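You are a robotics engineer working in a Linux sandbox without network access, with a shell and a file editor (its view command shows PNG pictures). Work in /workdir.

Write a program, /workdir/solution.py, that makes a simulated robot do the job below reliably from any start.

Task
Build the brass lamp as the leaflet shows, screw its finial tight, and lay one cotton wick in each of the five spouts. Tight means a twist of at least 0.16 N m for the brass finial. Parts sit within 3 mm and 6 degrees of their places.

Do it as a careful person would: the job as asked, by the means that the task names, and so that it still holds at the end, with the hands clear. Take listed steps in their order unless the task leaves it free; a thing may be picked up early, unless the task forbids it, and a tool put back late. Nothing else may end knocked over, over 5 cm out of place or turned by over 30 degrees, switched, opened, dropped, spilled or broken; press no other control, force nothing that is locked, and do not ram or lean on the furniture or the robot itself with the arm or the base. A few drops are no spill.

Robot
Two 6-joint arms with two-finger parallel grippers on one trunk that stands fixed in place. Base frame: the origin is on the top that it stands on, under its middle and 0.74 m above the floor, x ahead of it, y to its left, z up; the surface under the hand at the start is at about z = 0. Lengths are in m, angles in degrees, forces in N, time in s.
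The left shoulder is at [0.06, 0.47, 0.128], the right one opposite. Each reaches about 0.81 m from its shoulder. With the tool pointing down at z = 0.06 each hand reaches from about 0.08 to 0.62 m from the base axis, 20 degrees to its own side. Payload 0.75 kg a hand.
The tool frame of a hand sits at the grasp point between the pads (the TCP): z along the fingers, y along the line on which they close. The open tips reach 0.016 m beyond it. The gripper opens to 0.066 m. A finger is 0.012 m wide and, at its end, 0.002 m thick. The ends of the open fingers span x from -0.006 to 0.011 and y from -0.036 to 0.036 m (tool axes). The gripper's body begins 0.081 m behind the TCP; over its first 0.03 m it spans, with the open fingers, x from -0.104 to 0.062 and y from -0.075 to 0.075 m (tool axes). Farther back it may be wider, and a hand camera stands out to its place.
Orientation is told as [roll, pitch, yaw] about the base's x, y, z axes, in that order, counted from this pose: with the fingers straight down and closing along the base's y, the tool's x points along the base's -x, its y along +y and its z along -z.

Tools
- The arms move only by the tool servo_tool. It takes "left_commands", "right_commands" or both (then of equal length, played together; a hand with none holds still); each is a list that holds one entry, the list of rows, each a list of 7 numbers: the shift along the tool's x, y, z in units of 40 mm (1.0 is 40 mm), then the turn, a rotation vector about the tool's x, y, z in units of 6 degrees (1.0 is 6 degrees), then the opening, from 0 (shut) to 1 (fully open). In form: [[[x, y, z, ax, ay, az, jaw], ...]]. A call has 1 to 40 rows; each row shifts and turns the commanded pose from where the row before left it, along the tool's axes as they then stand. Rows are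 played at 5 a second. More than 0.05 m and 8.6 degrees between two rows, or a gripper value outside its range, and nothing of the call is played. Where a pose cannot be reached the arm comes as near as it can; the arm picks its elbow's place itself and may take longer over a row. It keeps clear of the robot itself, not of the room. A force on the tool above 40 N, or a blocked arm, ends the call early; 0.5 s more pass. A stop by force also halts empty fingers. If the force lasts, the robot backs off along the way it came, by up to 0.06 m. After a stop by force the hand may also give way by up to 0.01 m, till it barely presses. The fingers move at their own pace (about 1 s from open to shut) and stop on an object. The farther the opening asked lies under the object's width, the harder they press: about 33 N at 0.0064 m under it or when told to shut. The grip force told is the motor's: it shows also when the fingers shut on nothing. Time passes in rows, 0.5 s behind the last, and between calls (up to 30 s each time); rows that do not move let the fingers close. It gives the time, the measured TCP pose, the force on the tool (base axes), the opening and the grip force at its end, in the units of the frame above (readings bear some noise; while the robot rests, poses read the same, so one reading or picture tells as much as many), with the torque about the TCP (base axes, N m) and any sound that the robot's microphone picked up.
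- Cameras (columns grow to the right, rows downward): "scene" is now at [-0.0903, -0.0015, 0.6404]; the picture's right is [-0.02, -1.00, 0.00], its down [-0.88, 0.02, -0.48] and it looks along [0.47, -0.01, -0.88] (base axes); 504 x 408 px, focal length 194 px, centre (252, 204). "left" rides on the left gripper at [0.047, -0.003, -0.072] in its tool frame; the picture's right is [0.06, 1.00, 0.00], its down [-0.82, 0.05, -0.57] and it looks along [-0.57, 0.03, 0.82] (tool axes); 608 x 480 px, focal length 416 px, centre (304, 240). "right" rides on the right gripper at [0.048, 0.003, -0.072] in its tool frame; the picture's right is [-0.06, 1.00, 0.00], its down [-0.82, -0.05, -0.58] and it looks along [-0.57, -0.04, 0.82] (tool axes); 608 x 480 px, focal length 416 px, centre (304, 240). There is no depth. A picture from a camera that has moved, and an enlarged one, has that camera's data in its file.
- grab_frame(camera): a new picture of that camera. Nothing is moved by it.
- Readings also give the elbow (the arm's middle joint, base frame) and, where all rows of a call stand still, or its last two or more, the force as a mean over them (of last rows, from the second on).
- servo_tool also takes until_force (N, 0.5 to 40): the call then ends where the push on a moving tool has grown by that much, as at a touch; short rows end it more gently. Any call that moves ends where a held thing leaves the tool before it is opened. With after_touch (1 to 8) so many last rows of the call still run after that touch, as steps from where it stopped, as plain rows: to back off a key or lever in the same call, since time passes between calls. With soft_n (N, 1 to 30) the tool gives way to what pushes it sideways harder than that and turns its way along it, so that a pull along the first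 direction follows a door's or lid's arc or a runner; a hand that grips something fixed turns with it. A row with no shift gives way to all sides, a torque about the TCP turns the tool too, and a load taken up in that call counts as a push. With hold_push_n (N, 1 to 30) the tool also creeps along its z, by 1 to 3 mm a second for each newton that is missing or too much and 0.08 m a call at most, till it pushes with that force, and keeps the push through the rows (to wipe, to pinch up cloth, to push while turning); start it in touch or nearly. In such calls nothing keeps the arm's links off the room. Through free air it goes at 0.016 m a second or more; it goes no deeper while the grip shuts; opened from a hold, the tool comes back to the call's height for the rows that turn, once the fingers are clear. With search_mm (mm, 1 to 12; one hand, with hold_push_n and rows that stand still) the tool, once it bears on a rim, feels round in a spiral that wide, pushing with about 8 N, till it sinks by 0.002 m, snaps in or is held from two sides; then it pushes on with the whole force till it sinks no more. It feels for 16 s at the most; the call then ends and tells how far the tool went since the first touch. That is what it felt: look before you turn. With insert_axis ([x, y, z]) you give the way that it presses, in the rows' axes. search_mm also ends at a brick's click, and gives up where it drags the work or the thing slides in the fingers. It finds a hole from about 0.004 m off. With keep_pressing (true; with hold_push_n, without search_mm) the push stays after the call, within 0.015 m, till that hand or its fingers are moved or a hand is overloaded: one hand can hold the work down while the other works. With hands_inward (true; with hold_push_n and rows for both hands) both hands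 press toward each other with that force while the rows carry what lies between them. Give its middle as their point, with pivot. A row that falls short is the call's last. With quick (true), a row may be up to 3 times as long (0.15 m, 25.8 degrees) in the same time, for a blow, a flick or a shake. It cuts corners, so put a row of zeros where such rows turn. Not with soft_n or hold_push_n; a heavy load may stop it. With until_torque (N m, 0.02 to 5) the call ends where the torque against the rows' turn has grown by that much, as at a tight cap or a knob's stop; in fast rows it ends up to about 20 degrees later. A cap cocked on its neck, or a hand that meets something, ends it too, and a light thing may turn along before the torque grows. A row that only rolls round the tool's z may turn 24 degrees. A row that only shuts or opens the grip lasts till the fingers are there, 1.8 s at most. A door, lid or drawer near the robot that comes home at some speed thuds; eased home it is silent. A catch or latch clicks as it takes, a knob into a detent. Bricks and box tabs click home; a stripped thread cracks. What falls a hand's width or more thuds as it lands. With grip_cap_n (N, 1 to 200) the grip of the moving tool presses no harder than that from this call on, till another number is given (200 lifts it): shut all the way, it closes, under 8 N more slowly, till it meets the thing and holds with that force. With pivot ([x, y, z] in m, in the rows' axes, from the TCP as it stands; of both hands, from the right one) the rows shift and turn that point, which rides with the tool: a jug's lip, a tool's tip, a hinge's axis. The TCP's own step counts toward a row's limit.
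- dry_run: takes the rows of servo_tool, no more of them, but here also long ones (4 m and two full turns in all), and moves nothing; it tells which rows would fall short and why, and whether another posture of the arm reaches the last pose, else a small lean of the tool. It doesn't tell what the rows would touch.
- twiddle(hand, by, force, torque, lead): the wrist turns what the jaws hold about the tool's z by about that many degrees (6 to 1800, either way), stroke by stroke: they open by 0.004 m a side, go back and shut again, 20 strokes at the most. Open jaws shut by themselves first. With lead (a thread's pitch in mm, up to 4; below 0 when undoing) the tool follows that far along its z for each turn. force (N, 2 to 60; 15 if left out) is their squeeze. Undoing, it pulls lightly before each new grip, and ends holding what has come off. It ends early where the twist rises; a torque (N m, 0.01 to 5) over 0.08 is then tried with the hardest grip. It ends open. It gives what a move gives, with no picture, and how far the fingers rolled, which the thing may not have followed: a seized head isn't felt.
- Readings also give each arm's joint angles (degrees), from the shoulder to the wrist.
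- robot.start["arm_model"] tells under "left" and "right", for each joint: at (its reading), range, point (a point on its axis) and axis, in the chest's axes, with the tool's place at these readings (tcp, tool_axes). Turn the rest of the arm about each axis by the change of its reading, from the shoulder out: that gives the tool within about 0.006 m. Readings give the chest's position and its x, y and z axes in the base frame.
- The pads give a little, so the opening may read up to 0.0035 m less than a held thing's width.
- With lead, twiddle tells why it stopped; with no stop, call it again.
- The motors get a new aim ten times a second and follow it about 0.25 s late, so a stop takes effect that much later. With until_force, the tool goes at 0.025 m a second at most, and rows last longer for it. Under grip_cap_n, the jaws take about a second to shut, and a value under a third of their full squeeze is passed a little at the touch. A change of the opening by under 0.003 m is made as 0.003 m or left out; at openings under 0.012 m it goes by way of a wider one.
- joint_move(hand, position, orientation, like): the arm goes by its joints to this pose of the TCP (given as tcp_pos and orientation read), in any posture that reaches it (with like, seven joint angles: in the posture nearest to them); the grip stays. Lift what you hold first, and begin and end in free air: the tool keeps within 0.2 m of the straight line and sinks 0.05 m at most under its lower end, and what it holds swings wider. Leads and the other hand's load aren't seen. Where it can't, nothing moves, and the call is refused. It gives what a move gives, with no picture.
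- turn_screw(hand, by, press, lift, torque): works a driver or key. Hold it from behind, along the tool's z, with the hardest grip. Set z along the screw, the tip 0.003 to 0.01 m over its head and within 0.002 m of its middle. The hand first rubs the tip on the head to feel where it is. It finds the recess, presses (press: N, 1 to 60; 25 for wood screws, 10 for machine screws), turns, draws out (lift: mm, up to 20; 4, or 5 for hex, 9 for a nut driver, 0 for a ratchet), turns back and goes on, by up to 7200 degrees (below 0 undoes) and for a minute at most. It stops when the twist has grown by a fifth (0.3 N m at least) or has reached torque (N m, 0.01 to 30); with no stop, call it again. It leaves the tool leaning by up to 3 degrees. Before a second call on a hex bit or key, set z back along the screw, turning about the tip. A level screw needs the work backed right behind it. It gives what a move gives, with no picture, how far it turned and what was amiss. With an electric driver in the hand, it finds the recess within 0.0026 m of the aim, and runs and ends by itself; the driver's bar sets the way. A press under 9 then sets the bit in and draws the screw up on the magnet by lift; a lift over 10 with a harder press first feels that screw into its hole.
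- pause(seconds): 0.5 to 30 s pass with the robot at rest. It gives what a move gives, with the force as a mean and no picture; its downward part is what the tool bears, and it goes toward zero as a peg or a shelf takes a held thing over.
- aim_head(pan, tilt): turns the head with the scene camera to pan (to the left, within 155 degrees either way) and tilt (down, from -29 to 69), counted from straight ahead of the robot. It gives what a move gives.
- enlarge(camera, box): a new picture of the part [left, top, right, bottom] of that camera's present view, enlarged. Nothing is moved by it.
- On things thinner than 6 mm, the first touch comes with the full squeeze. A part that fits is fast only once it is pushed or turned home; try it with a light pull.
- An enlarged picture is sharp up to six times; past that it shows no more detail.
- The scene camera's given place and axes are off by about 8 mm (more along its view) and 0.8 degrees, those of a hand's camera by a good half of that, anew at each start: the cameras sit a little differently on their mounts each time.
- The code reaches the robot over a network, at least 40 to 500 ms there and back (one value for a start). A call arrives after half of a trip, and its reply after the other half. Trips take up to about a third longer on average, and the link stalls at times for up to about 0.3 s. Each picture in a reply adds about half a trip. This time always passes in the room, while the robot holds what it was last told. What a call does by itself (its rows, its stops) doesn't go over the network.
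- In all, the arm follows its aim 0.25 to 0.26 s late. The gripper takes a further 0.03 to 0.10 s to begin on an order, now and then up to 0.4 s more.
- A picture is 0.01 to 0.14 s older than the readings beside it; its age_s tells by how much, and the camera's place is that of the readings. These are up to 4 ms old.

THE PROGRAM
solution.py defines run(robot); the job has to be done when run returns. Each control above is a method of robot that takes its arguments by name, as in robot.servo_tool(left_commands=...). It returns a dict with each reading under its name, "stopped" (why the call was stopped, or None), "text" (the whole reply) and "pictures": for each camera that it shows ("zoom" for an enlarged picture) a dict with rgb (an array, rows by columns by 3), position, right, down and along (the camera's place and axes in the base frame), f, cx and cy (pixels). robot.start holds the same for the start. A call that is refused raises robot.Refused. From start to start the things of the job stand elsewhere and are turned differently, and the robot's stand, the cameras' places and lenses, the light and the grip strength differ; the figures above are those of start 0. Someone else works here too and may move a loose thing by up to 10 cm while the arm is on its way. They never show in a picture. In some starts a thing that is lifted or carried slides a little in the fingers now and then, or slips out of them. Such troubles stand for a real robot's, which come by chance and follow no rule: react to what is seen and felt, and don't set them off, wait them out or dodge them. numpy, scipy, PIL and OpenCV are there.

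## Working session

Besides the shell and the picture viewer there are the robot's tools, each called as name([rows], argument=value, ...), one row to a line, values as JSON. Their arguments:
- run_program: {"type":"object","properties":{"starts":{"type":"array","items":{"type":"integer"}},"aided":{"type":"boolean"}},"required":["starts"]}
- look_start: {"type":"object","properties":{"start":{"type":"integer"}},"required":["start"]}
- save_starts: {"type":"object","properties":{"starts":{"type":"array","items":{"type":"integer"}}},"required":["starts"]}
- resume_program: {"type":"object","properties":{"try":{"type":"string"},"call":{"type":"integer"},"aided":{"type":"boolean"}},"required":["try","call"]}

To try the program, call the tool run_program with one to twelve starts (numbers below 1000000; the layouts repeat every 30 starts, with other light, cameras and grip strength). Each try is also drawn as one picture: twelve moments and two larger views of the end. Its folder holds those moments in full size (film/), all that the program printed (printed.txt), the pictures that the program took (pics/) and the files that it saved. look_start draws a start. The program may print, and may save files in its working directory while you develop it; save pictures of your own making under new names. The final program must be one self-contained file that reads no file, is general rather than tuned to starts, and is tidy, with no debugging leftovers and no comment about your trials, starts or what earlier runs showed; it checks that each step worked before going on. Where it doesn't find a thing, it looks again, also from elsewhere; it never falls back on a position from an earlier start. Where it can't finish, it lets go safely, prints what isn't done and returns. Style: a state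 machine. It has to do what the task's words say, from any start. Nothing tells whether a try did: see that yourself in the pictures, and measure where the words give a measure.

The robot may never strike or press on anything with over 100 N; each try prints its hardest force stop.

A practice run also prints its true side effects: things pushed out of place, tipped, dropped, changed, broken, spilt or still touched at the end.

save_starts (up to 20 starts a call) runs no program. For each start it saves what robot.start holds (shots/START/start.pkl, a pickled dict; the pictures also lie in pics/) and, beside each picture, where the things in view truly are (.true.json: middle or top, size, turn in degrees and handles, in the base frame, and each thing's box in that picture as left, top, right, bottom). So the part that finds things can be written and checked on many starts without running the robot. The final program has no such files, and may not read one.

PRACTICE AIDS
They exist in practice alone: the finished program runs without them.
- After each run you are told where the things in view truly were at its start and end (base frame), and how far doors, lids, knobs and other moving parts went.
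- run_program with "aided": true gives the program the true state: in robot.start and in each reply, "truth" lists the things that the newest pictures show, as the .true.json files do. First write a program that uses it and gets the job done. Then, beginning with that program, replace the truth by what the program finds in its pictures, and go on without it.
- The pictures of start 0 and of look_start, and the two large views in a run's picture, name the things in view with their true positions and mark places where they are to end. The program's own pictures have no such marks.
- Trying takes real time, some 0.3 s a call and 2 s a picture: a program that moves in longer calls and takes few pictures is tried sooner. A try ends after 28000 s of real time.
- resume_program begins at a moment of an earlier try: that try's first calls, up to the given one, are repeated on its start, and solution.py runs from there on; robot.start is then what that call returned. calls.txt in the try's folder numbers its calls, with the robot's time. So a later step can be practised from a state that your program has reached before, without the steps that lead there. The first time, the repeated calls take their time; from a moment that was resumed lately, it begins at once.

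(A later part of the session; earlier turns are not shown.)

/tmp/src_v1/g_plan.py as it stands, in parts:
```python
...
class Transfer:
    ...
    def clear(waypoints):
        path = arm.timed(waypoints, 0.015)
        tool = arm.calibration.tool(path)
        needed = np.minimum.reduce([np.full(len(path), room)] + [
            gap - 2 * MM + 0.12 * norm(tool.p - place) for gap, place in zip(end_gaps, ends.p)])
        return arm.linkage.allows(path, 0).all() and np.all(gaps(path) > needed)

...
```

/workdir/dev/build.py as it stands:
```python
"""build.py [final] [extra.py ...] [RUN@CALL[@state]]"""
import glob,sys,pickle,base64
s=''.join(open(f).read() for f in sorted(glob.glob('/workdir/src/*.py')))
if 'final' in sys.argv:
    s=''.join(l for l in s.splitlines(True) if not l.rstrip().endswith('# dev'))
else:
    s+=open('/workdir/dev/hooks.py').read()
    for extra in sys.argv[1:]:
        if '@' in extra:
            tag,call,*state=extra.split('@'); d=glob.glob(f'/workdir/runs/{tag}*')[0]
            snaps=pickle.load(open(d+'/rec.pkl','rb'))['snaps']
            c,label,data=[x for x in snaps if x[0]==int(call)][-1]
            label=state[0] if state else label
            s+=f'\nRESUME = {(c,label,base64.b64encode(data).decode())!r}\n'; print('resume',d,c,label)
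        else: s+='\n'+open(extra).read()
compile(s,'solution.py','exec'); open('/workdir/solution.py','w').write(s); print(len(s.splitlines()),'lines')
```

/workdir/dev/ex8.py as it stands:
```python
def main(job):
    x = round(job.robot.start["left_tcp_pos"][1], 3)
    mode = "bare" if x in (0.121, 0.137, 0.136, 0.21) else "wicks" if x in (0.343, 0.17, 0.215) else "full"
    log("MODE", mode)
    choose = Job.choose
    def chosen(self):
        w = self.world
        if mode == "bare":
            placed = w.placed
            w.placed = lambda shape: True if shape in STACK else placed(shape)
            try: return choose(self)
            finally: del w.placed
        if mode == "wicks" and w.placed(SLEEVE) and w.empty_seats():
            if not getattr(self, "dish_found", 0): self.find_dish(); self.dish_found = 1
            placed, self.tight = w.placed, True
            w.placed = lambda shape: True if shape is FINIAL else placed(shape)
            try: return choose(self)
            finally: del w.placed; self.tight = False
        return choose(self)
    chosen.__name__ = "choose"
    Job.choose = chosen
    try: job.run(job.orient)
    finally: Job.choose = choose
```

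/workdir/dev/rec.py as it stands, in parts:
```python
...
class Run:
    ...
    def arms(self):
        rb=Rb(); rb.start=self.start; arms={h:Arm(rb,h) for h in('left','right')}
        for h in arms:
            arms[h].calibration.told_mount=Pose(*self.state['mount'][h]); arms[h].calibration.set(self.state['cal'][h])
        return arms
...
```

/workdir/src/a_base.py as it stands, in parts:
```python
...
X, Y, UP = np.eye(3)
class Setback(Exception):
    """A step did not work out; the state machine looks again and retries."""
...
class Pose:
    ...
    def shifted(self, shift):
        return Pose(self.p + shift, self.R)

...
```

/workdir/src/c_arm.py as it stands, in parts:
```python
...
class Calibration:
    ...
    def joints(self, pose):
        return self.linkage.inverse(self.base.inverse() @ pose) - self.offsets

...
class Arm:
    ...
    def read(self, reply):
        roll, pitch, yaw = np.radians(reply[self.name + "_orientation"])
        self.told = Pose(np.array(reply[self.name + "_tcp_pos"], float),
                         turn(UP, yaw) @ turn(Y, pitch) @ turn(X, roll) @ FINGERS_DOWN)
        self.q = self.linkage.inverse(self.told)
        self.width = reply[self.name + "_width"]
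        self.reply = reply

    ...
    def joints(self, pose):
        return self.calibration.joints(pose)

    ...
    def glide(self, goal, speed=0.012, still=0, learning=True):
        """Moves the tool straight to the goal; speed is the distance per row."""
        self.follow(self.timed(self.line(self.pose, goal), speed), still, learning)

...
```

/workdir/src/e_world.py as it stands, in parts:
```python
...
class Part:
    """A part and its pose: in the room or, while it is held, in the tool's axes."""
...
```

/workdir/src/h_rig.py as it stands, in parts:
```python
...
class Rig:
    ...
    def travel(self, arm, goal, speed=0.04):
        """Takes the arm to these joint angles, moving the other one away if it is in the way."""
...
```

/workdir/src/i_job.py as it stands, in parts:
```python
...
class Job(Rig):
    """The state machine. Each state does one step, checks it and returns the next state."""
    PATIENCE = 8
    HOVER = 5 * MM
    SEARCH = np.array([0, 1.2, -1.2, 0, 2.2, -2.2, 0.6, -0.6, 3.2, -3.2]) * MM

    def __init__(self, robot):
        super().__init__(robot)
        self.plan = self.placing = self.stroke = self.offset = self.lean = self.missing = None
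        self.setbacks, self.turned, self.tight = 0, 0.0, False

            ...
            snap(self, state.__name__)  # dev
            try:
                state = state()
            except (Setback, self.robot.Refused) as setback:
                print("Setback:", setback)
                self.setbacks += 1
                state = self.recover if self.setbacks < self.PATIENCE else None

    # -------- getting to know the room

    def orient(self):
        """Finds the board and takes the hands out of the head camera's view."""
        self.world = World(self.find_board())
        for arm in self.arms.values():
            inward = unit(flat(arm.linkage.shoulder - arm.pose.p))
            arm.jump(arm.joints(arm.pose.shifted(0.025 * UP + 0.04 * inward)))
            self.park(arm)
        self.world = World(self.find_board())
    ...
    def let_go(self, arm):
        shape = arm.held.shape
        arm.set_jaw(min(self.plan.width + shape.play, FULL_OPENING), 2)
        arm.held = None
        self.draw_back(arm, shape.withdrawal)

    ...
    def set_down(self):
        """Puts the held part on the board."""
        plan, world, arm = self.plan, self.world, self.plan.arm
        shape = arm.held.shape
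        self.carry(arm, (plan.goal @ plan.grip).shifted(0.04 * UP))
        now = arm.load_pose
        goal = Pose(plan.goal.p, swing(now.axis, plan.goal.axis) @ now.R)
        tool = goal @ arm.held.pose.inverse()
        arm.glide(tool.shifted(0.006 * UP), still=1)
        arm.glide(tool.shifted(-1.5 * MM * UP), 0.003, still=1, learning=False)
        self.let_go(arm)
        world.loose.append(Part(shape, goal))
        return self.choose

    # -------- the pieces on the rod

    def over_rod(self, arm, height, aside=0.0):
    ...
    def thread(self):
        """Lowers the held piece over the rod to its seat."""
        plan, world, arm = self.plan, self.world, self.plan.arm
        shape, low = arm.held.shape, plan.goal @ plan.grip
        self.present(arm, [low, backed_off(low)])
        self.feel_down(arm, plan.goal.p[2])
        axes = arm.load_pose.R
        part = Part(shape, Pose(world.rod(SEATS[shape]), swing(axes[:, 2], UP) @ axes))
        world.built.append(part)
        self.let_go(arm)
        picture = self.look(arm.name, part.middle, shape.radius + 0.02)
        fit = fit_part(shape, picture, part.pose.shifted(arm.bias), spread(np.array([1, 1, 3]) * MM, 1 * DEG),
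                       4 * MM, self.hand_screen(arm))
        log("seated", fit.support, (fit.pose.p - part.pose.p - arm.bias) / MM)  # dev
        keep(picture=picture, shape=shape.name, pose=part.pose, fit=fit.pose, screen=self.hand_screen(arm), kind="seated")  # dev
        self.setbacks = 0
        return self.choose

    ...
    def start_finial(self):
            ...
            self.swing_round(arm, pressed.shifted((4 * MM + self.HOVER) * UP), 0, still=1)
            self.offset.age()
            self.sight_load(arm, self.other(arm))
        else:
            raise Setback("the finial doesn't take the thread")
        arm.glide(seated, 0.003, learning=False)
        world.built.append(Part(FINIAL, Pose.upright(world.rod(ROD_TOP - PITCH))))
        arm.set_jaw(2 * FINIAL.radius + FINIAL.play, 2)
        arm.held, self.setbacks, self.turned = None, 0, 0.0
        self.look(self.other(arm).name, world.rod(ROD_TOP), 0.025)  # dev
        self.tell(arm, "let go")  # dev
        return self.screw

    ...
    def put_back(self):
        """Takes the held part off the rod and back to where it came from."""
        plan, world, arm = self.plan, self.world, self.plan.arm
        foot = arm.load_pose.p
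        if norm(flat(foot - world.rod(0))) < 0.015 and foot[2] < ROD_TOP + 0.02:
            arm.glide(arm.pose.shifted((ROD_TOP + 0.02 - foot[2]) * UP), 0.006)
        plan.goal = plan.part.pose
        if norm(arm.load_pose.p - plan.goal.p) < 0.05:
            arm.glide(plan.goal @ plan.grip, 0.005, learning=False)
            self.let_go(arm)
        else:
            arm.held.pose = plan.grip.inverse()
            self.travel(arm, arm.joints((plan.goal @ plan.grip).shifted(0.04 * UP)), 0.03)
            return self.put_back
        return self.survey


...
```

```bash
cd /workdir && python - <<'E'
def sub(f,a,b,n=1):
    s=open(f).read(); assert a in s,(f,a); open(f,'w').write(s.replace(a,b) if n==0 else s.replace(a,b,n))
f='src/i_job.py'
sub(f,'''        self.setbacks = 0
        return self.choose''','''        self.note_progress()
        return self.choose''',0)
sub(f,"        arm.held, self.setbacks, self.turned = None, 0, 0.0\n","        arm.held, self.turned = None, 0.0\n        self.note_progress()\n")
sub(f,'''    # -------- getting to know the room
''','''    def note_progress(self):
        self.setbacks = 0
        for arm in self.arms.values():
            arm.shunned.clear()

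    # -------- getting to know the room
''')
sub(f,'''        plan.goal = plan.part.pose
        if norm''','''        arm.shunned.append(arm.joints(plan.goal @ plan.grip))
        plan.goal = plan.part.pose
        if norm''')
sub(f,'''            self.travel(arm, arm.joints((plan.goal @ plan.grip).shifted(0.04 * UP)), 0.03)
            return self.put_back
        return self.survey''','''            self.travel(arm, arm.joints((plan.goal @ plan.grip).shifted(0.04 * UP)), 0.03)
            arm.glide(plan.goal @ plan.grip, 0.005, learning=False)
            self.let_go(arm)
        return self.survey''')
sub(f,"PATIENCE = 8","PATIENCE = 4")
E
OMP_NUM_THREADS=1 timeout 300 python dev/mock.py dev/ex8.py 0 drop1 | grep -h "MODE\|Setback\|RESULT\|mock t\|Error\|plan "; python dev/build.py dev/ex8.py
cp -r src /tmp/src_v2; (for n in 3 5 6 8 9 10 12 14 15 16 17 19 20 21 22 23 24 25 26 27 28 29; do OMP_NUM_THREADS=1 nice -n 15 python dev/mock.py $n > /tmp/mk_$n.txt 2>&1; done >/dev/null 2>&1 &)
```

```text
[  0     0] MODE bare
[ 40    89] plan finial set_down left 8.61 tilt 110.00 goal [-106.95    4.82 -194.04] [-83.  49.  53.  -9.  98.   3.] [-80.  46.  59.  -8.  94. -24.]
Setback: the left arm was stopped: the held thing left the tool
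[ 59   114] plan finial set_down left 5.80 tilt 90.00 goal [-106.88    4.82 -194.04] [-84.  31.  82.   0.  66. -28.] [-84.  31.  82.   0.  66. -29.]
[ 71   132] plan finial set_down left 5.80 tilt 90.00 goal [-106.88    4.82 -194.04] [-84.  31.  82.   0.  66. -29.] [-84.  31.  82.   0.  66. -29.]
[ 83   146] plan finial set_down left 5.80 tilt 90.00 goal [-106.88    4.82 -194.04] [-83.  31.  82.   0.  66. -28.] [-84.  31.  82.   0.  66. -29.]
[ 95   160] plan finial set_down left 5.80 tilt 90.00 goal [-106.88    4.82 -194.04] [-83.  31.  82.  -0.  66. -28.] [-84.  31.  82.   0.  66. -29.]
[107   174] plan finial set_down left 5.80 tilt 90.00 goal [-106.88    4.82 -194.04] [-83.  31.  82.  -0.  66. -28.] [-84.  31.  82.   0.  66. -29.]
[120   189] plan finial set_down left 5.80 tilt 90.00 goal [-106.88    4.82 -194.04] [-84.  31.  82.   0.  66. -29.] [-84.  31.  82.   0.  66. -29.]
[132   203] plan finial set_down left 5.80 tilt 90.00 goal [-106.88    4.82 -194.04] [-84.  31.  82.   0.  66. -29.] [-84.  31.  82.   0.  66. -29.]
[144   218] plan finial set_down left 5.80 tilt 90.00 goal [-106.88    4.82 -194.04] [-83.  31.  82.  -0.  66. -28.] [-84.  31.  82.   0.  66. -29.]
[156   232] plan finial set_down left 5.80 tilt 90.00 goal [-106.88    4.82 -194.04] [-83.  31.  82.  -0.  66. -28.] [-84.  31.  82.   0.  66. -29.]
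[168   246] plan finial set_down left 5.80 tilt 90.00 goal [-106.88    4.82 -194.04] [-83.  31.  82.  -0.  66. -28.] [-84.  31.  82.   0.  66. -29.]
[180   260] plan finial set_down left 5.80 tilt 90.00 goal [-106.88    4.82 -194.04] [-83.  31.  82.  -0.  66. -28.] [-84.  31.  82.   0.  66. -29.]
[193   275] plan finial set_down left 5.80 tilt 90.00 goal [-106.88    4.82 -194.04] [-84.  31.  82.   0.  66. -29.] [-84.  31.  82.   0.  66. -29.]
[205   289] plan finial set_down left 5.80 tilt 90.00 goal [-106.88    4.82 -194.04] [-83.  31.  82.   0.  66. -28.] [-84.  31.  82.   0.  66. -29.]
[217   303] plan finial set_down left 5.80 tilt 90.00 goal [-106.88    4.82 -194.04] [-83.  31.  82.  -0.  66. -28.] [-84.  31.  82.   0.  66. -29.]
[229   317] plan finial set_down left 5.80 tilt 90.00 goal [-106.88    4.82 -194.04] [-83.  31.  82.  -0.  66. -28.] [-84.  31.  82.   0.  66. -29.]
[242   333] plan finial set_down left 5.80 tilt 90.00 goal [-106.88    4.82 -194.04] [-84.  31.  82.   0.  66. -29.] [-84.  31.  82.   0.  66. -29.]
[254   347] plan finial set_down left 5.80 tilt 90.00 goal [-106.88    4.82 -194.04] [-83.  31.  82.   0.  66. -28.] [-84.  31.  82.   0.  66. -29.]
[266   361] plan finial set_down left 5.80 tilt 90.00 goal [-106.88    4.82 -194.04] [-83.  31.  82.  -0.  66. -28.] [-84.  31.  82.   0.  66. -29.]
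[278   375] plan finial set_down left 5.80 tilt 90.00 goal [-106.88    4.82 -194.04] [-83.  31.  82.  -0.  66. -28.] [-84.  31.  82.   0.  66. -29.]
[291   390] plan finial set_down left 5.80 tilt 90.00 goal [-106.88    4.82 -194.04] [-84.  31.  82.   0.  66. -29.] [-84.  31.  82.   0.  66. -29.]
[303   404] plan finial set_down left 5.80 tilt 90.00 goal [-106.88    4.82 -194.04] [-83.  31.  82.   0.  66. -28.] [-84.  31.  82.   0.  66. -29.]
[315   418] plan finial set_down left 5.80 tilt 90.00 goal [-106.88    4.82 -194.04] [-83.  31.  82.  -0.  66. -28.] [-84.  31.  82.   0.  66. -29.]
[327   432] plan finial set_down left 5.80 tilt 90.00 goal [-106.88    4.82 -194.04] [-83.  31.  82.  -0.  66. -28.] [-84.  31.  82.   0.  66. -29.]
[339   446] plan finial set_down left 5.80 tilt 90.00 goal [-106.88    4.82 -194.04] [-83.  31.  82.  -0.  66. -28.] [-84.  31.  82.   0.  66. -29.]
[351   461] plan finial set_down left 5.80 tilt 90.00 goal [-106.88    4.82 -194.04] [-83.  31.  82.  -0.  66. -28.] [-84.  31.  82.   0.  66. -29.]
[364   476] plan finial set_down left 5.80 tilt 90.00 goal [-106.88    4.82 -194.04] [-83.  31.  82.   0.  66. -29.] [-84.  31.  82.   0.  66. -29.]
[376   490] plan finial set_down left 5.80 tilt 90.00 goal [-106.88    4.82 -194.04] [-83.  31.  82.  -0.  66. -28.] [-84.  31.  82.   0.  66. -29.]
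[388   504] plan finial set_down left 5.80 tilt 90.00 goal [-106.88    4.82 -194.04] [-83.  31.  82.  -0.  66. -28.] [-84.  31.  82.   0.  66. -29.]
[401   519] plan finial set_down left 5.80 tilt 90.00 goal [-106.88    4.82 -194.04] [-84.  31.  82.   0.  66. -29.] [-84.  31.  82.   0.  66. -29.]
[413   533] plan finial set_down left 5.80 tilt 90.00 goal [-106.88    4.82 -194.04] [-83.  31.  82.   0.  66. -28.] [-84.  31.  82.   0.  66. -29.]
[425   547] plan finial set_down left 5.80 tilt 90.00 goal [-106.88    4.82 -194.04] [-83.  31.  82.  -0.  66. -28.] [-84.  31.  82.   0.  66. -29.]
[437   561] plan finial set_down left 5.80 tilt 90.00 goal [-106.88    4.82 -194.04] [-83.  31.  82.  -0.  66. -28.] [-84.  31.  82.   0.  66. -29.]
[449   576] plan finial set_down left 5.80 tilt 90.00 goal [-106.88    4.82 -194.04] [-83.  31.  82.  -0.  66. -28.] [-84.  31.  82.   0.  66. -29.]
[462   591] plan finial set_down left 5.80 tilt 90.00 goal [-106.88    4.82 -194.04] [-84.  31.  82.   0.  66. -29.] [-84.  31.  82.   0.  66. -29.]
[474   605] plan finial set_down left 5.80 tilt 90.00 goal [-106.88    4.82 -194.04] [-84.  31.  82.   0.  66. -29.] [-84.  31.  82.   0.  66. -29.]
[486   619] plan finial set_down left 5.80 tilt 90.00 goal [-106.88    4.82 -194.04] [-83.  31.  82.   0.  66. -28.] [-84.  31.  82.   0.  66. -29.]
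[498   633] plan finial set_down left 5.80 tilt 90.00 goal [-106.88    4.82 -194.04] [-83.  31.  82.  -0.  66. -28.] [-84.  31.  82.   0.  66. -29.]
[510   647] plan finial set_down left 5.80 tilt 90.00 goal [-106.88    4.82 -194.04] [-83.  31.  82.  -0.  66. -28.] [-84.  31.  82.   0.  66. -29.]
[522   661] plan finial set_down left 5.80 tilt 90.00 goal [-106.88    4.82 -194.04] [-83.  31.  82.  -0.  66. -28.] [-84.  31.  82.   0.  66. -29.]
[534   675] plan finial set_down left 5.80 tilt 90.00 goal [-106.88    4.82 -194.04] [-83.  31.  82.  -0.  66. -28.] [-84.  31.  82.   0.  66. -29.]
[547   691] plan finial set_down left 5.80 tilt 90.00 goal [-106.88    4.82 -194.04] [-84.  31.  82.   0.  66. -29.] [-84.  31.  82.   0.  66. -29.]
[559   705] plan finial set_down left 5.80 tilt 90.00 goal [-106.88    4.82 -194.04] [-83.  31.  82.  -0.  66. -28.] [-84.  31.  82.   0.  66. -29.]
[571   719] plan finial set_down left 5.80 tilt 90.00 goal [-106.88    4.82 -194.04] [-83.  31.  82.  -0.  66. -28.] [-84.  31.  82.   0.  66. -29.]
[583   733] plan finial set_down left 5.80 tilt 90.00 goal [-106.88    4.82 -194.04] [-83.  31.  82.  -0.  66. -28.] [-84.  31.  82.   0.  66. -29.]
[595   747] plan finial set_down left 5.80 tilt 90.00 goal [-106.88    4.82 -194.04] [-83.  31.  82.  -0.  66. -28.] [-84.  31.  82.   0.  66. -29.]
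[608   762] plan finial set_down left 5.80 tilt 90.00 goal [-106.88    4.82 -194.04] [-84.  31.  82.   0.  66. -29.] [-84.  31.  82.   0.  66. -29.]
[620   776] plan finial set_down left 5.80 tilt 90.00 goal [-106.88    4.82 -194.04] [-84.  31.  82.   0.  66. -29.] [-84.  31.  82.   0.  66. -29.]
[632   790] plan finial set_down left 5.80 tilt 90.00 goal [-106.88    4.82 -194.04] [-83.  31.  82.   0.  66. -28.] [-84.  31.  82.   0.  66. -29.]
[644   805] plan finial set_down left 5.80 tilt 90.00 goal [-106.88    4.82 -194.04] [-83.  31.  82.  -0.  66. -28.] [-84.  31.  82.   0.  66. -29.]
[656   819] plan finial set_down left 5.80 tilt 90.00 goal [-106.88    4.82 -194.04] [-83.  31.  82.  -0.  66. -28.] [-84.  31.  82.   0.  66. -29.]
[669   834] plan finial set_down left 5.80 tilt 90.00 goal [-106.88    4.82 -194.04] [-83.  31.  82.   0.  66. -28.] [-84.  31.  82.   0.  66. -29.]
[681   848] plan finial set_down left 5.80 tilt 90.00 goal [-106.88    4.82 -194.04] [-83.  31.  82.  -0.  66. -28.] [-84.  31.  82.   0.  66. -29.]
[693   862] plan finial set_down left 5.80 tilt 90.00 goal [-106.88    4.82 -194.04] [-83.  31.  82.  -0.  66. -28.] [-84.  31.  82.   0.  66. -29.]
[705   876] plan finial set_down left 5.80 tilt 90.00 goal [-106.88    4.82 -194.04] [-83.  31.  82.  -0.  66. -28.] [-84.  31.  82.   0.  66. -29.]
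[717   890] plan finial set_down left 5.80 tilt 90.00 goal [-106.88    4.82 -194.04] [-83.  31.  82.  -0.  66. -28.] [-84.  31.  82.   0.  66. -29.]
[729   904] plan finial set_down left 5.80 tilt 90.00 goal [-106.88    4.82 -194.04] [-83.  31.  82.  -0.  66. -28.] [-84.  31.  82.   0.  66. -29.]
[742   920] plan finial set_down left 5.80 tilt 90.00 goal [-106.88    4.82 -194.04] [-84.  31.  82.   0.  66. -29.] [-84.  31.  82.   0.  66. -29.]
[754   934] plan finial set_down left 5.80 tilt 90.00 goal [-106.88    4.82 -194.04] [-83.  31.  82.  -0.  66. -28.] [-84.  31.  82.   0.  66. -29.]
[766   948] plan finial set_down left 5.80 tilt 90.00 goal [-106.88    4.82 -194.04] [-83.  31.  82.  -0.  66. -28.] [-84.  31.  82.   0.  66. -29.]
[778   962] plan finial set_down left 5.80 tilt 90.00 goal [-106.88    4.82 -194.04] [-83.  31.  82.  -0.  66. -28.] [-84.  31.  82.   0.  66. -29.]
[790   976] plan finial set_down left 5.80 tilt 90.00 goal [-106.88    4.82 -194.04] [-83.  31.  82.  -0.  66. -28.] [-84.  31.  82.   0.  66. -29.]
[803   991] plan finial set_down left 5.80 tilt 90.00 goal [-106.88    4.82 -194.04] [-84.  31.  82.   0.  66. -29.] [-84.  31.  82.   0.  66. -29.]
[815  1005] plan finial set_down left 5.80 tilt 90.00 goal [-106.88    4.82 -194.04] [-83.  31.  82.  -0.  66. -28.] [-84.  31.  82.   0.  66. -29.]
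[827  1019] plan finial set_down left 5.80 tilt 90.00 goal [-106.88    4.82 -194.04] [-83.  31.  82.  -0.  66. -28.] [-84.  31.  82.   0.  66. -29.]
[839  1033] plan finial set_down left 5.80 tilt 90.00 goal [-106.88    4.82 -194.04] [-83.  31.  82.  -0.  66. -28.] [-84.  31.  82.   0.  66. -29.]
[852  1049] plan finial set_down left 5.80 tilt 90.00 goal [-106.88    4.82 -194.04] [-84.  31.  82.   0.  66. -29.] [-84.  31.  82.   0.  66. -29.]
[864  1063] plan finial set_down left 5.80 tilt 90.00 goal [-106.88    4.82 -194.04] [-83.  31.  82.   0.  66. -28.] [-84.  31.  82.   0.  66. -29.]
[876  1077] plan finial set_down left 5.80 tilt 90.00 goal [-106.88    4.82 -194.04] [-83.  31.  82.  -0.  66. -28.] [-84.  31.  82.   0.  66. -29.]
[888  1091] plan finial set_down left 5.80 tilt 90.00 goal [-106.88    4.82 -194.04] [-83.  31.  82.  -0.  66. -28.] [-84.  31.  82.   0.  66. -29.]
[900  1105] plan finial set_down left 5.80 tilt 90.00 goal [-106.88    4.82 -194.04] [-83.  31.  82.  -0.  66. -28.] [-84.  31.  82.   0.  66. -29.]
[913  1120] plan finial set_down left 5.80 tilt 90.00 goal [-106.88    4.82 -194.04] [-83.  31.  82.   0.  66. -29.] [-84.  31.  82.   0.  66. -29.]
2371 lines
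```

```bash
cd /workdir && pkill -f "for n in"; pkill -f mock.py; sleep 1; pkill -f mock.py; ps aux | grep -c mock.py; python - <<'E'
def sub(f,a,b,n=1):
    s=open(f).read(); assert a in s,(f,a); open(f,'w').write(s.replace(a,b) if n==0 else s.replace(a,b,n))
f='src/i_job.py'
sub(f,'''        world.loose.append(Part(shape, goal))
        return self.choose''','''        world.loose.append(Part(shape, goal))
        self.detours += 1
        if self.detours > 3:
            raise Setback(f"the {shape.name} is still awkward to take")
        return self.choose''')
sub(f,"self.setbacks, self.turned, self.tight = 0, 0.0, False","self.setbacks, self.detours, self.turned, self.tight = 0, 0, 0.0, False")
sub(f,"        self.setbacks = 0\n        for arm","        self.setbacks = self.detours = 0\n        for arm")
E
ps aux | grep "mock" | head; python dev/build.py dev/ex8.py
```

```text
1
agent     4220  0.0  0.0   4320  2700 ?        S    01:44   0:00 grep mock
2374 lines
```

```bash
cd /workdir && ps -eo pid,ppid,pgid,cmd | grep -v grep | grep "mock" ; P=$(ps -eo pid,pgid,cmd | grep "mock.py" | grep -v grep | awk '{print $2}' | head -1); echo pgid $P; [ -n "$P" ] && kill -- -$P; sleep 1; ps -eo pid,ppid,pgid,cmd | grep -v grep | grep "mock"; cat > dev/mockall.sh <<'E'
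#!/bin/bash
# mockall.sh N ... : runs the mock on these layouts one after another
for n in "$@"; do OMP_NUM_THREADS=1 nice -n 15 timeout 900 python /workdir/dev/mock.py $n > /tmp/mk_$n.txt 2>&1; done
E
chmod +x dev/mockall.sh; rm -f /tmp/mk_*.txt; (setsid dev/mockall.sh 3 5 6 8 9 10 12 14 15 16 17 19 20 21 22 23 24 25 26 27 28 29 >/dev/null 2>&1 &)
```

```text
pgid 4077
```

run_program(starts=[0,11,2,4,13,7,1,18], aided=true)

```text
start 0: the program ran to its end; ended at 401 s after 176 calls; force stops 0; side effects: none; picture: runs/015_start0/film.png
truly, at the start (base frame, m): brass lamp foot middle [0.227, -0.022, 0.12], turned 90.0 degrees; brass bell piece middle [0.276, 0.232, 0.028], turned -77.0 degrees; brass large collar middle [0.131, 0.104, 0.018], turned 103.0 degrees; brass vase piece middle [0.304, 0.157, 0.035], turned -146.0 degrees; brass small collar middle [0.112, 0.203, 0.018], turned 90.0 degrees; brass stem bead middle [0.175, 0.256, 0.022], turned -62.0 degrees; brass flared piece middle [0.219, 0.123, 0.025], turned 122.0 degrees; brass top sleeve middle [0.129, -0.064, 0.021], turned 33.0 degrees; brass oil dish middle [0.255, -0.207, 0.025], turned -80.0 degrees; cotton wick middle [0.117, -0.162, 0.023], turned 0.0 degrees; cotton wick middle [0.117, -0.197, 0.023], turned 0.0 degrees; cotton wick middle [0.117, -0.232, 0.023], turned 0.0 degrees; cotton wick middle [0.117, -0.267, 0.023], turned 0.0 degrees; brass finial middle [0.081, 0.006, 0.024], turned -174.0 degrees; brass lamp leaflet middle [0.469, -0.001, 0.133], turned -93.0 degrees; red work board middle [0.202, -0.022, 0.01], turned -90.0 degrees
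truly, at the end (base frame, m): brass lamp foot middle [0.217, -0.009, 0.12], turned 113.0 degrees; brass bell piece middle [0.276, 0.232, 0.028], turned -78.0 degrees; brass large collar middle [0.131, 0.104, 0.018], turned 103.0 degrees; brass small collar middle [0.112, 0.203, 0.018], turned 90.0 degrees; brass stem bead middle [0.175, 0.256, 0.022], turned -63.0 degrees; brass flared piece middle [0.219, 0.123, 0.025], turned 122.0 degrees; brass top sleeve middle [0.129, -0.064, 0.021], turned 33.0 degrees; brass oil dish middle [0.255, -0.206, 0.025], turned -80.0 degrees; cotton wick middle [0.117, -0.127, 0.023], turned 0.0 degrees; cotton wick middle [0.117, -0.162, 0.023], turned 0.0 degrees; cotton wick middle [0.117, -0.197, 0.023], turned 0.0 degrees; cotton wick middle [0.117, -0.232, 0.023], turned 0.0 degrees; cotton wick middle [0.117, -0.267, 0.023], turned 0.0 degrees; brass finial middle [0.217, -0.009, 0.249], turned 108.0 degrees; red work board middle [0.202, -0.022, 0.01], turned -90.0 degrees; brass lamp leaflet middle [0.469, -0.001, 0.133], turned -93.0 degrees
truly, parts that move: door lever turns from 0 (shut) to 40 (open) degrees: -0 at the start, -0 to -0 on the way, -0 at the end
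], -54.0, 0, 0.229)]
[149   341]    turned 3693 [ 0.11 -1.35 -4.5 ] [-3.5, -10.9, -5.3] [0.14, -0.21, 0.38] w 22.6 [([0.221, -0.015, 0.249], 36.0, 0, 0.28)] [([0.221, -0.015, 0.12], 41.0, 0, 0.229)]
[150   342] STATE screw
[151   342]   finial seen 0.68 97 [-1.15 -0.11 -2.38] z 218.0 [-5.66  7.02  0.  ]
[153   347]    closed [-0.91 -1.02 -5.22] [0.9, 2.7, 6.3] [-0.19, 0.09, 0.02] w 22.8 [([0.221, -0.015, 0.249], 36.0, 0, 0.28)] [([0.221, -0.015, 0.12], 41.0, 0, 0.229)]
[154   353]    turned 3976 [ 0.64  0.42 -5.  ] [-4.2, -13.1, -6.8] [0.18, -0.22, 0.31] w 22.8 [([0.221, -0.014, 0.249], 112.0, 0, 0.28)] [([0.221, -0.014, 0.12], 118.0, 0, 0.229)]
[155   354] STATE screw
[156   354]   finial seen 0.67 97 [-0.64  2.83 -1.7 ] z 218.0 [-6.23  6.97  0.  ]
[158   359]    closed [-0.47 -0.69 -4.45] [-4.0, -12.4, -0.7] [0.32, 0.0, 0.0] w 23.2 [([0.221, -0.014, 0.249], 112.0, 0, 0.28)] [([0.221, -0.014, 0.12], 118.0, 0, 0.229)]
[159   364]    turned 4260 [ 0.13 -0.36 -4.24] [-3.8, -11.7, -0.1] [0.17, -0.11, 0.34] w 23.2 [([0.22, -0.013, 0.249], -171.0, 0, 0.28)] [([0.22, -0.013, 0.12], -165.0, 0, 0.229)]
[160   365] STATE screw
[161   365]   finial seen 0.69 97 [-1.03  1.69 -2.08] z 218.0 [-6.55  8.38  0.  ]
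[163   370]    closed [-0.49 -0.34 -4.41] [0.2, -1.6, 4.8] [0.15, 0.0, -0.04] w 23.3 [([0.22, -0.013, 0.249], -170.0, 0, 0.28)] [([0.22, -0.013, 0.121], -165.0, 0, 0.229)]
[164   376]    turned 4543 [ 0.1 -0.6 -4.5] [-4.2, -13.0, 0.0] [0.15, -0.17, 0.31] w 22.6 [([0.219, -0.011, 0.249], -72.0, 0, 0.28)] [([0.219, -0.011, 0.12], -67.0, 0, 0.229)]
[165   377] STATE screw
[166   377]   finial seen 0.65 95 [-1.3   2.51 -2.27] z 218.0 [-7.07  9.23  0.  ]
[168   381]    closed [-0.18  0.77 -6.64] [0.9, 3.7, 6.1] [-0.01, 0.05, 0.07] w 22.8 [([0.219, -0.011, 0.249], -72.0, 0, 0.28)] [([0.219, -0.011, 0.12], -67.0, 0, 0.229)]
[169   385]    turned 4827 [-0.16 -0.6  -6.51] [-4.2, -12.7, -8.5] [0.24, -0.25, 0.29] w 23.0 [([0.219, -0.012, 0.249], 6.0, 0, 0.28)] [([0.219, -0.012, 0.12], 11.0, 0, 0.229)]
[170   386] STATE screw
[171   386]   finial seen 0.69 96 [-0.74 -0.35 -2.52] z 218.0 [-7.72 10.48  0.  ]
[173   391]    closed [-1.14 -1.   -4.89] [-2.2, -8.1, 0.6] [-0.12, -0.06, -0.01] w 23.2 [([0.219, -0.012, 0.249], 5.0, 0, 0.28)] [([0.219, -0.012, 0.12], 11.0, 0, 0.229)]
[174   398]    turned 5111 [-0.91 -0.26 -4.54] [-4.4, -12.2, -4.0] [0.22, -0.09, 0.35] w 22.6 [([0.217, -0.009, 0.249], 108.0, 0, 0.28)] [([0.217, -0.009, 0.12], 113.0, 0, 0.229)]
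[176   401] STATE end

start 11: the program ran to its end; ended at 572 s after 283 calls; force stops 0; side effects: none; picture: runs/015_start11/film.png
truly, at the start (base frame, m): brass lamp foot middle [0.377, 0.028, 0.12], turned 90.0 degrees; brass bell piece middle [0.396, 0.295, 0.028], turned -54.0 degrees; brass large collar middle [0.224, 0.175, 0.018], turned -62.0 degrees; brass vase piece middle [0.467, 0.162, 0.035], turned 175.0 degrees; brass small collar middle [0.26, 0.273, 0.018], turned 153.0 degrees; brass stem bead middle [0.326, 0.27, 0.022], turned -145.0 degrees; brass flared piece middle [0.342, 0.144, 0.025], turned -153.0 degrees; brass top sleeve middle [0.281, -0.021, 0.021], turned -129.0 degrees; brass oil dish middle [0.412, -0.168, 0.025], turned 21.0 degrees; brass finial middle [0.23, -0.018, 0.024], turned -73.0 degrees; red work board middle [0.352, 0.028, 0.01], turned -90.0 degrees; brass lamp leaflet middle [0.623, 0.005, 0.133], turned -91.0 degrees; orange t-shirt middle [0.63, -0.401, 0.036], its own corners (two of the hem, then the upper outer ends) [[0.709, -0.397, 0.005], [0.637, -0.405, 0.005], [0.581, -0.303, 0.005], [0.685, -0.478, 0.005]], the middle of its top edge [0.546, -0.378, 0.009], 20% lying open
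truly, at the end (base frame, m): brass lamp foot middle [0.386, 0.019, 0.12], turned 31.0 degrees; brass bell piece middle [0.396, 0.295, 0.028], turned -54.0 degrees; brass large collar middle [0.224, 0.175, 0.018], turned -62.0 degrees; brass vase piece middle [0.467, 0.162, 0.035], turned 175.0 degrees; brass small collar middle [0.26, 0.273, 0.018], turned 153.0 degrees; brass stem bead middle [0.326, 0.27, 0.022], turned -145.0 degrees; brass flared piece middle [0.342, 0.144, 0.025], turned -154.0 degrees; brass top sleeve middle [0.281, -0.021, 0.021], turned -129.0 degrees; brass oil dish middle [0.412, -0.168, 0.025], turned 21.0 degrees; cotton wick middle [0.267, -0.077, 0.023], turned 0.0 degrees; cotton wick middle [0.267, -0.112, 0.023], turned 0.0 degrees; cotton wick middle [0.267, -0.147, 0.023], turned 0.0 degrees; cotton wick middle [0.267, -0.182, 0.023], turned 0.0 degrees; cotton wick middle [0.267, -0.217, 0.023], turned 0.0 degrees; brass finial middle [0.386, 0.019, 0.249], turned -6.0 degrees; red work board middle [0.352, 0.028, 0.01], turned -90.0 degrees
 0, 0.28)] [([0.387, 0.021, 0.12], -114.0, 0, 0.229)]
[270   546] STATE screw
[271   546]   finial seen 0.67 100 [-0.09  0.45 -0.29] z 218.0 [10.33 -8.74  0.  ]
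[273   550]    closed [ 1.02  1.18 -3.78] [-5.4, 10.0, -0.8] [-0.06, -0.03, -0.09] w 23.2 [([0.387, 0.021, 0.249], -150.0, 0, 0.28)] [([0.387, 0.021, 0.12], -114.0, 0, 0.229)]
[274   555]    turned 4449 [-0.11 -0.22 -3.83] [-8.9, 8.2, -3.5] [-0.09, -0.01, 0.36] w 22.4 [([0.386, 0.019, 0.249], 102.0, 0, 0.28)] [([0.386, 0.019, 0.12], 139.0, 0, 0.229)]
[275   556] STATE screw
[276   556]   finial seen 0.68 102 [-0.91 -2.24 -0.2 ] z 218.0 [10.28 -8.52  0.  ]
[278   561]    closed [ 1.92  0.16 -4.87] [-6.4, 9.9, -0.2] [0.06, 0.0, -0.05] w 23.2 [([0.386, 0.019, 0.249], 102.0, 0, 0.28)] [([0.386, 0.019, 0.12], 139.0, 0, 0.229)]
[279   566]    TEXT servo_tool ['stopped in row 13 (left hand): the torque grew by the amount asked; the commanded pose is now the measured one']
[279   566]    stopped [-0.02 -0.68 -4.59] [9.6, -7.3, 11.2] [0.26, 0.22, -0.12] w 22.4 [([0.386, 0.019, 0.249], -6.0, 0, 0.28)] [([0.386, 0.019, 0.12], 31.0, 0, 0.229)]
[279   566] stopped in row 13 (left hand): the torque grew by the amount asked; the commanded pose is now the measured one | time: 566.3
left_tcp_pos: [0.385, 0.0187, 0.248]
left_orientation: [1.1, -23.6, -116.0]
left_contact_force: [9.6, -7.3, 11.2]
left_moment: [0.26, 0.22, -0.12]
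left_width: 0.0224
left_grip_force: 32.0
left_joint angles: [46.7, 41.7, 0.0, 25.1, 22.1, 102.5, -62.3]
left_elbow: [0.227, 0.2932, 0.313]
right_tcp_pos: [0.2309, 0.0125, 0.2582]
right_orientation: [3.1, -52.4, 6.9]
right_contact_force: [0.0, -0.1, -0.4]
right_moment: [0.03, -0.03, -0.01]
right_width: 0.0661
right_grip_force: 0.1
right_joint angles: [88.1, 18.9, 0.0, 73.6, -52.1, 78.4, 86.5]
right_elbow: [0.065, -0.3171, 0.3931]
left joints allow a turn about the tool's z of: [110.0, -230.0]
chest position: [-0.0002, -0.0, 0.128]
chest axes: [[1.0, 0.0, 0.0001], [0.0, 1.0, 0.0], [-0.0001, 0.0, 1.0]]
head pan, tilt: [7.9, 54.3]
stopped in row 13 (left hand): the torque grew by the amount asked; the commanded pose is now the measured one
[280   567]    paused [-0.12 -0.56 -4.59] [3.5, -2.4, 4.8] [0.12, 0.13, -0.09] w 22.4 [([0.386, 0.019, 0.249], -6.0, 0, 0.28)] [([0.386, 0.019, 0.12], 31.0, 0, 0.229)]
[280   567]    turned 4569 [-0.12 -0.56 -4.59] [3.5, -2.4, 4.8] [0.12, 0.13, -0.09] w 22.4 [([0.386, 0.019, 0.249], -6.0, 0, 0.28)] [([0.386, 0.019, 0.12], 31.0, 0, 0.229)]
[283   572] STATE end

start 2: the program ran to its end; ended at 651 s after 324 calls; force stops 0; side effects: none; picture: runs/015_start2/film.png
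truly, at the start (base frame, m): brass lamp foot middle [0.377, 0.028, 0.12], turned 90.0 degrees; brass bell piece middle [0.443, 0.276, 0.028], turned -45.0 degrees; brass large collar middle [0.253, 0.143, 0.018], turned 75.0 degrees; brass vase piece middle [0.437, 0.163, 0.035], turned 90.0 degrees; brass small collar middle [0.298, 0.264, 0.018], turned 63.0 degrees; brass stem bead middle [0.381, 0.207, 0.022], turned 45.0 degrees; brass flared piece middle [0.358, 0.139, 0.025], turned -171.0 degrees; brass top sleeve middle [0.259, 0.076, 0.021], turned 84.0 degrees; brass oil dish middle [0.405, -0.165, 0.025], turned 98.0 degrees; cotton wick middle [0.267, -0.112, 0.023], turned 0.0 degrees; cotton wick middle [0.267, -0.217, 0.023], turned 0.0 degrees; brass finial middle [0.195, -0.074, 0.015], turned -97.0 degrees; red work board middle [0.352, 0.028, 0.01], turned -90.0 degrees; brass lamp leaflet middle [0.615, 0.032, 0.133], turned -92.0 degrees
truly, at the end (base frame, m): brass lamp foot middle [0.399, 0.044, 0.12], turned 32.0 degrees; brass bell piece middle [0.443, 0.276, 0.028], turned -45.0 degrees; brass large collar middle [0.253, 0.143, 0.018], turned 75.0 degrees; brass vase piece middle [0.437, 0.163, 0.035], turned 90.0 degrees; brass small collar middle [0.298, 0.264, 0.018], turned 63.0 degrees; brass stem bead middle [0.381, 0.207, 0.022], turned 45.0 degrees; brass flared piece middle [0.358, 0.139, 0.025], turned -171.0 degrees; brass top sleeve middle [0.259, 0.076, 0.021], turned 84.0 degrees; brass oil dish middle [0.405, -0.165, 0.025], turned 98.0 degrees; cotton wick middle [0.267, -0.077, 0.023], turned 0.0 degrees; cotton wick middle [0.267, -0.112, 0.023], turned 0.0 degrees; cotton wick middle [0.267, -0.147, 0.023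], turned 0.0 degrees; cotton wick middle [0.267, -0.182, 0.023], turned 0.0 degrees; cotton wick middle [0.267, -0.217, 0.023], turned 0.0 degrees; brass finial middle [0.399, 0.044, 0.249], turned -16.0 degrees; red work board middle [0.352, 0.028, 0.01], turned -90.0 degrees
043, 0.249], 114.0, 0, 0.28)] [([0.397, 0.043, 0.12], 162.0, 0, 0.229)]
[311   629] STATE screw
[312   629]   finial seen 0.66 100 [ 1.23 -1.06 -0.88] z 218.0 [19.98 16.2   0.  ]
[314   634]    closed [ 1.32 -0.68 -3.98] [-2.1, 3.2, 1.0] [-0.09, 0.09, 0.03] w 22.9 [([0.396, 0.043, 0.249], 113.0, 0, 0.28)] [([0.396, 0.043, 0.12], 162.0, 0, 0.229)]
[315   638]    turned 4580 [ 1.45 -1.38 -4.01] [-10.0, 8.6, -5.9] [-0.15, -0.2, 0.39] w 22.9 [([0.398, 0.045, 0.249], 10.0, 0, 0.28)] [([0.398, 0.045, 0.12], 58.0, 0, 0.229)]
[316   640] STATE screw
[317   640]   finial seen 0.63 100 [ 1.79  0.87 -1.02] z 218.0 [20.6  15.67  0.  ]
[319   644]    closed [ 3.08 -0.13 -3.96] [-2.8, 5.3, 1.6] [-0.16, 0.05, -0.02] w 23.1 [([0.398, 0.044, 0.249], 10.0, 0, 0.28)] [([0.398, 0.045, 0.121], 58.0, 0, 0.229)]
[320   647]    TEXT servo_tool ['stopped in row 7 (left hand): the torque grew by the amount asked; the commanded pose is now the measured one']
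[320   647]    stopped [ 2.55 -2.04 -3.66] [-1.7, 2.9, -1.7] [-0.18, 0.04, -0.19] w 22.7 [([0.399, 0.044, 0.249], -16.0, 0, 0.28)] [([0.399, 0.044, 0.12], 32.0, 0, 0.229)]
[320   647] stopped in row 7 (left hand): the torque grew by the amount asked; the commanded pose is now the measured one | time: 646.9
left_tcp_pos: [0.4005, 0.0517, 0.2396]
left_orientation: [-2.4, -18.0, -50.1]
left_contact_force: [-1.7, 2.9, -1.7]
left_moment: [-0.18, 0.04, -0.19]
left_width: 0.0227
left_grip_force: 29.3
left_joint angles: [49.9, 25.5, 0.0, 53.7, 2.5, 82.9, -0.5]
left_elbow: [0.1781, 0.33, 0.3729]
right_tcp_pos: [0.2709, -0.0449, 0.2688]
right_orientation: [-2.1, -54.8, 43.1]
right_contact_force: [-0.4, 0.4, -0.2]
right_moment: [0.03, 0.0, 0.0]
right_width: 0.0659
right_grip_force: 0.0
right_joint angles: [74.8, -4.8, 0.0, 104.0, -45.0, 40.6, 57.2]
right_elbow: [0.069, -0.437, 0.432]
left joints allow a turn about the tool's z of: [170.0, -170.0]
chest position: [-0.0003, 0.0, 0.1281]
chest axes: [[1.0, 0.0, 0.0], [0.0, 1.0, 0.0], [0.0, 0.0, 1.0]]
head pan, tilt: [6.5, 47.6]
stopped in row 7 (left hand): the torque grew by the amount asked; the commanded pose is now the measured one
[321   648]    paused [ 2.55 -2.04 -3.76] [2.1, -3.1, 5.3] [0.24, 0.13, -0.2] w 22.7 [([0.399, 0.044, 0.249], -16.0, 0, 0.28)] [([0.399, 0.044, 0.12], 32.0, 0, 0.229)]
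[321   648]    turned 4633 [ 2.55 -2.04 -3.76] [2.1, -3.1, 5.3] [0.24, 0.13, -0.2] w 22.7 [([0.399, 0.044, 0.249], -16.0, 0, 0.28)] [([0.399, 0.044, 0.12], 32.0, 0, 0.229)]
[324   651] STATE end

start 4: the program ran to its end; ended at 1248 s after 651 calls; force stops 0; side effects: none; picture: runs/015_start4/film.png
truly, at the start (base frame, m): brass lamp foot middle [0.277, 0.078, 0.12], turned 90.0 degrees; brass bell piece middle [0.337, 0.303, 0.028], turned 90.0 degrees; brass large collar middle [0.128, 0.204, 0.018], turned 45.0 degrees; brass vase piece middle [0.373, 0.208, 0.035], turned 90.0 degrees; brass small collar middle [0.235, 0.3, 0.018], turned 161.0 degrees; brass stem bead middle [0.164, 0.352, 0.022], turned -172.0 degrees; brass flared piece middle [0.252, 0.216, 0.025], turned 90.0 degrees; brass top sleeve middle [0.097, 0.038, 0.009], turned -165.0 degrees; brass oil dish middle [0.305, -0.106, 0.025], turned -80.0 degrees; cotton wick middle [0.167, -0.027, 0.023], turned 0.0 degrees; brass finial middle [0.095, 0.153, 0.015], turned 75.0 degrees; brass lamp leaflet middle [0.516, 0.166, 0.133], turned -87.0 degrees; red work board middle [0.252, 0.078, 0.01], turned -90.0 degrees; orange t-shirt middle [0.53, -0.351, 0.036], its own corners (two of the hem, then the upper outer ends) [[0.609, -0.347, 0.005], [0.537, -0.355, 0.005], [0.481, -0.253, 0.005], [0.585, -0.428, 0.005]], the middle of its top edge [0.446, -0.328, 0.009], 20% lying open; laundry tub middle [0.533, -0.342, 0.035], turned -90.0 degrees
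truly, at the end (base frame, m): brass lamp foot middle [0.263, 0.086, 0.12], turned 73.0 degrees; brass bell piece middle [0.262, 0.086, 0.06], turned 33.0 degrees; brass large collar middle [0.262, 0.086, 0.081], turned 28.0 degrees; brass vase piece middle [0.263, 0.086, 0.109], turned 39.0 degrees; brass small collar middle [0.263, 0.085, 0.137], turned 139.0 degrees; brass top sleeve middle [0.263, 0.086, 0.209], turned -137.0 degrees; brass oil dish middle [0.266, 0.083, 0.2], turned -45.0 degrees; cotton wick middle [0.298, 0.104, 0.207], turned 28.0 degrees; cotton wick middle [0.257, 0.128, 0.207], turned -79.0 degrees; cotton wick middle [0.29, 0.058, 0.207], turned -46.0 degrees; cotton wick middle [0.223, 0.091, 0.207], turned 170.0 degrees; cotton wick middle [0.244, 0.049, 0.207], turned -117.0 degrees; brass finial middle [0.263, 0.086, 0.249], turned 51.0 degrees; orange t-shirt middle [0.53, -0.351, 0.036], its own corners (two of the hem, then the upper outer ends) [[0.609, -0.347, 0.005], [0.537, -0.355, 0.005], [0.481, -0.253, 0.005], [0.585, -0.428, 0.005]], the middle of its top edge [0.446, -0.328, 0.009], 20% lying open; laundry tub middle [0.533, -0.342, 0.035], turned -90.0 degrees; brass lamp leaflet middle [0.516, 0.166, 0.133], turned -87.0 degrees
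[0.277, 0.078, 0.12], 88.0, 0, 0.229)]
[636  1219]    turned 3418 [-0.47  0.26 -3.25] [3.1, -7.2, -0.5] [0.0, 0.01, 0.13] w 23.7 [([0.277, 0.078, 0.249], 65.0, 0, 0.28)] [([0.277, 0.078, 0.12], 87.0, 0, 0.229)]
[637  1220] STATE screw
[638  1220]   finial seen 0.51 96 [ 1.14  0.52 -0.71] z 218.5 [-0.27 -1.96  0.  ]
[640  1226]    closed [-1.4  -0.72 -4.1 ] [3.4, -4.5, 0.1] [-0.02, 0.0, 0.01] w 23.2 [([0.277, 0.078, 0.249], 65.0, 0, 0.28)] [([0.277, 0.078, 0.12], 87.0, 0, 0.229)]
[641  1230]    TEXT servo_tool ['stopped in row 10 (left hand): the held thing left the tool; the commanded pose is now the measured one']
[641  1230]    stopped [-12.67  -7.79  -3.36] [-2.9, -2.3, -4.2] [0.18, 0.01, -0.03] w 0.0 [([0.264, 0.092, 0.251], 52.0, 2, 0.282)] [([0.264, 0.088, 0.123], 74.0, 2, 0.233)]
[641  1230] stopped in row 10 (left hand): the held thing left the tool; the commanded pose is now the measured one | time: 1229.6
left_tcp_pos: [0.2688, 0.0737, 0.242]
left_orientation: [-2.2, 0.3, -94.9]
left_contact_force: [-2.9, -2.3, -4.2]
left_moment: [0.18, 0.01, -0.03]
left_width: 0.0
left_grip_force: 15.9
left_joint angles: [61.5, 19.8, 0.0, 60.3, 1.7, 101.4, -33.1]
left_elbow: [0.1349, 0.3311, 0.3902]
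right_tcp_pos: [0.1979, -0.0055, 0.3077]
right_orientation: [0.7, -40.1, 47.4]
right_contact_force: [-0.5, -0.1, -0.5]
right_moment: [-0.01, -0.01, 0.01]
right_width: 0.0659
right_grip_force: 0.1
right_joint angles: [81.9, 2.8, 0.0, 80.3, -23.3, 63.8, 38.3]
right_elbow: [0.071, -0.3961, 0.4252]
left joints allow a turn about the tool's z of: [140.0, -200.0]
chest position: [-0.0, -0.0001, 0.128]
chest axes: [[1.0, 0.0, 0.0], [0.0, 1.0, 0.0], [0.0, 0.0, 1.0]]
head pan, tilt: [2.1, 59.4]
stopped in row 10 (left hand): the held thing left the tool; the commanded pose is now the measured one
[642  1231]    paused [-12.77  -8.    -3.36] [-2.3, -1.4, -4.0] [0.24, 0.02, -0.03] w 0.0 [([0.264, 0.092, 0.251], 52.0, 2, 0.282)] [([0.264, 0.088, 0.122], 74.0, 2, 0.233)]
[642  1231]    turned 3603 [-12.77  -8.    -3.36] [-2.3, -1.4, -4.0] [0.24, 0.02, -0.03] w 0.0 [([0.264, 0.092, 0.251], 52.0, 2, 0.282)] [([0.264, 0.088, 0.122], 74.0, 2, 0.233)]
[648  1245] dish from the head [0.1  0.11 0.11 0.12 0.1  0.12 0.11 0.12 0.09 0.12 0.13 0.11] [-1.07  2.35 -0.2 ] [-0.53  0.05 24.04]
[648  1245] STATE choose
[648  1245] STATE inspect
[651  1248] dish from the head [0.1  0.12 0.11 0.12 0.09 0.13 0.13 0.11 0.1  0.1  0.11 0.09] [-0.63  3.36  1.09] [-0.51 -0.27 -1.71]
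[651  1248] STATE end

start 13: the program ran to its end; ended at 877 s after 419 calls; force stops 0; side effects: nv top sleeve is still touched; picture: runs/015_start13/film.png
truly, at the start (base frame, m): brass lamp foot middle [0.327, 0.028, 0.12], turned 90.0 degrees; brass bell piece middle [0.388, 0.3, 0.028], turned 125.0 degrees; brass large collar middle [0.18, 0.163, 0.018], turned -108.0 degrees; brass vase piece middle [0.395, 0.144, 0.035], turned 34.0 degrees; brass small collar middle [0.214, 0.279, 0.018], turned 87.0 degrees; brass stem bead middle [0.302, 0.253, 0.022], turned 90.0 degrees; brass flared piece middle [0.302, 0.166, 0.025], turned 90.0 degrees; brass top sleeve middle [0.139, 0.075, 0.011], turned -94.0 degrees; brass oil dish middle [0.355, -0.156, 0.025], turned -80.0 degrees; cotton wick middle [0.217, -0.077, 0.023], turned 0.0 degrees; cotton wick middle [0.217, -0.112, 0.023], turned 0.0 degrees; cotton wick middle [0.217, -0.147, 0.023], turned 0.0 degrees; cotton wick middle [0.217, -0.182, 0.023], turned 0.0 degrees; cotton wick middle [0.217, -0.217, 0.023], turned 0.0 degrees; brass finial middle [0.2, 0.017, 0.024], turned 153.0 degrees; red work board middle [0.302, 0.028, 0.01], turned -90.0 degrees
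truly, at the end (base frame, m): brass lamp foot middle [0.326, 0.03, 0.12], turned 90.0 degrees; brass bell piece middle [0.325, 0.03, 0.06], turned 82.0 degrees; brass large collar middle [0.326, 0.03, 0.082], turned -97.0 degrees; brass vase piece middle [0.326, 0.03, 0.11], turned 16.0 degrees; brass small collar middle [0.326, 0.03, 0.138], turned -4.0 degrees; brass top sleeve middle [0.335, 0.035, 0.262], turned -28.0 degrees; brass oil dish middle [0.329, 0.027, 0.201], turned -47.0 degrees; cotton wick middle [0.217, -0.077, 0.023], turned 0.0 degrees; cotton wick middle [0.217, -0.112, 0.023], turned 0.0 degrees; cotton wick middle [0.217, -0.147, 0.023], turned 0.0 degrees; cotton wick middle [0.217, -0.182, 0.023], turned 0.0 degrees; cotton wick middle [0.217, -0.217, 0.023], turned 0.0 degrees; brass finial middle [0.2, 0.018, 0.024], turned 153.0 degrees; red work board middle [0.302, 0.028, 0.01], turned -90.0 degrees; brass lamp leaflet middle [0.554, 0.05, 0.133], turned -90.0 degrees; orange t-shirt middle [0.58, -0.401, 0.036], its own corners (two of the hem, then the upper outer ends) [[0.659, -0.396, 0.005], [0.587, -0.405, 0.005], [0.531, -0.303, 0.005], [0.635, -0.478, 0.005]], the middle of its top edge [0.496, -0.378, 0.009], 20% lying open
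truly, parts that move: light switch rocker turns from -7 (shut) to 7 (open) degrees: 7 at the start, 7 to 7 on the way, 7 at the end
-182.32   23.2 ] 90.00 0.00
[372   753]    wick [ 222.57 -217.36   23.2 ] 90.00 0.00
[372   753] STATE calibrate_arms
[372   753] STATE choose
[372   753] STATE search
[376   762] STATE choose
[376   762] plan top sleeve thread left 2.07 tilt 55.00 goal [0. 0. 1.] [-63.  22. 110. -39.  70. -31.] [-47.   4. 103. -54.  36.  65.]
[376   762] STATE pick
[378   768] close look 1.05 [-0.49 -1.17 -1.67] [-0.04 -0.27  1.86]
[380   772] at grasp [ 0.69 -0.37  0.22]
[381   774] closed 21.70 23.00 28.50
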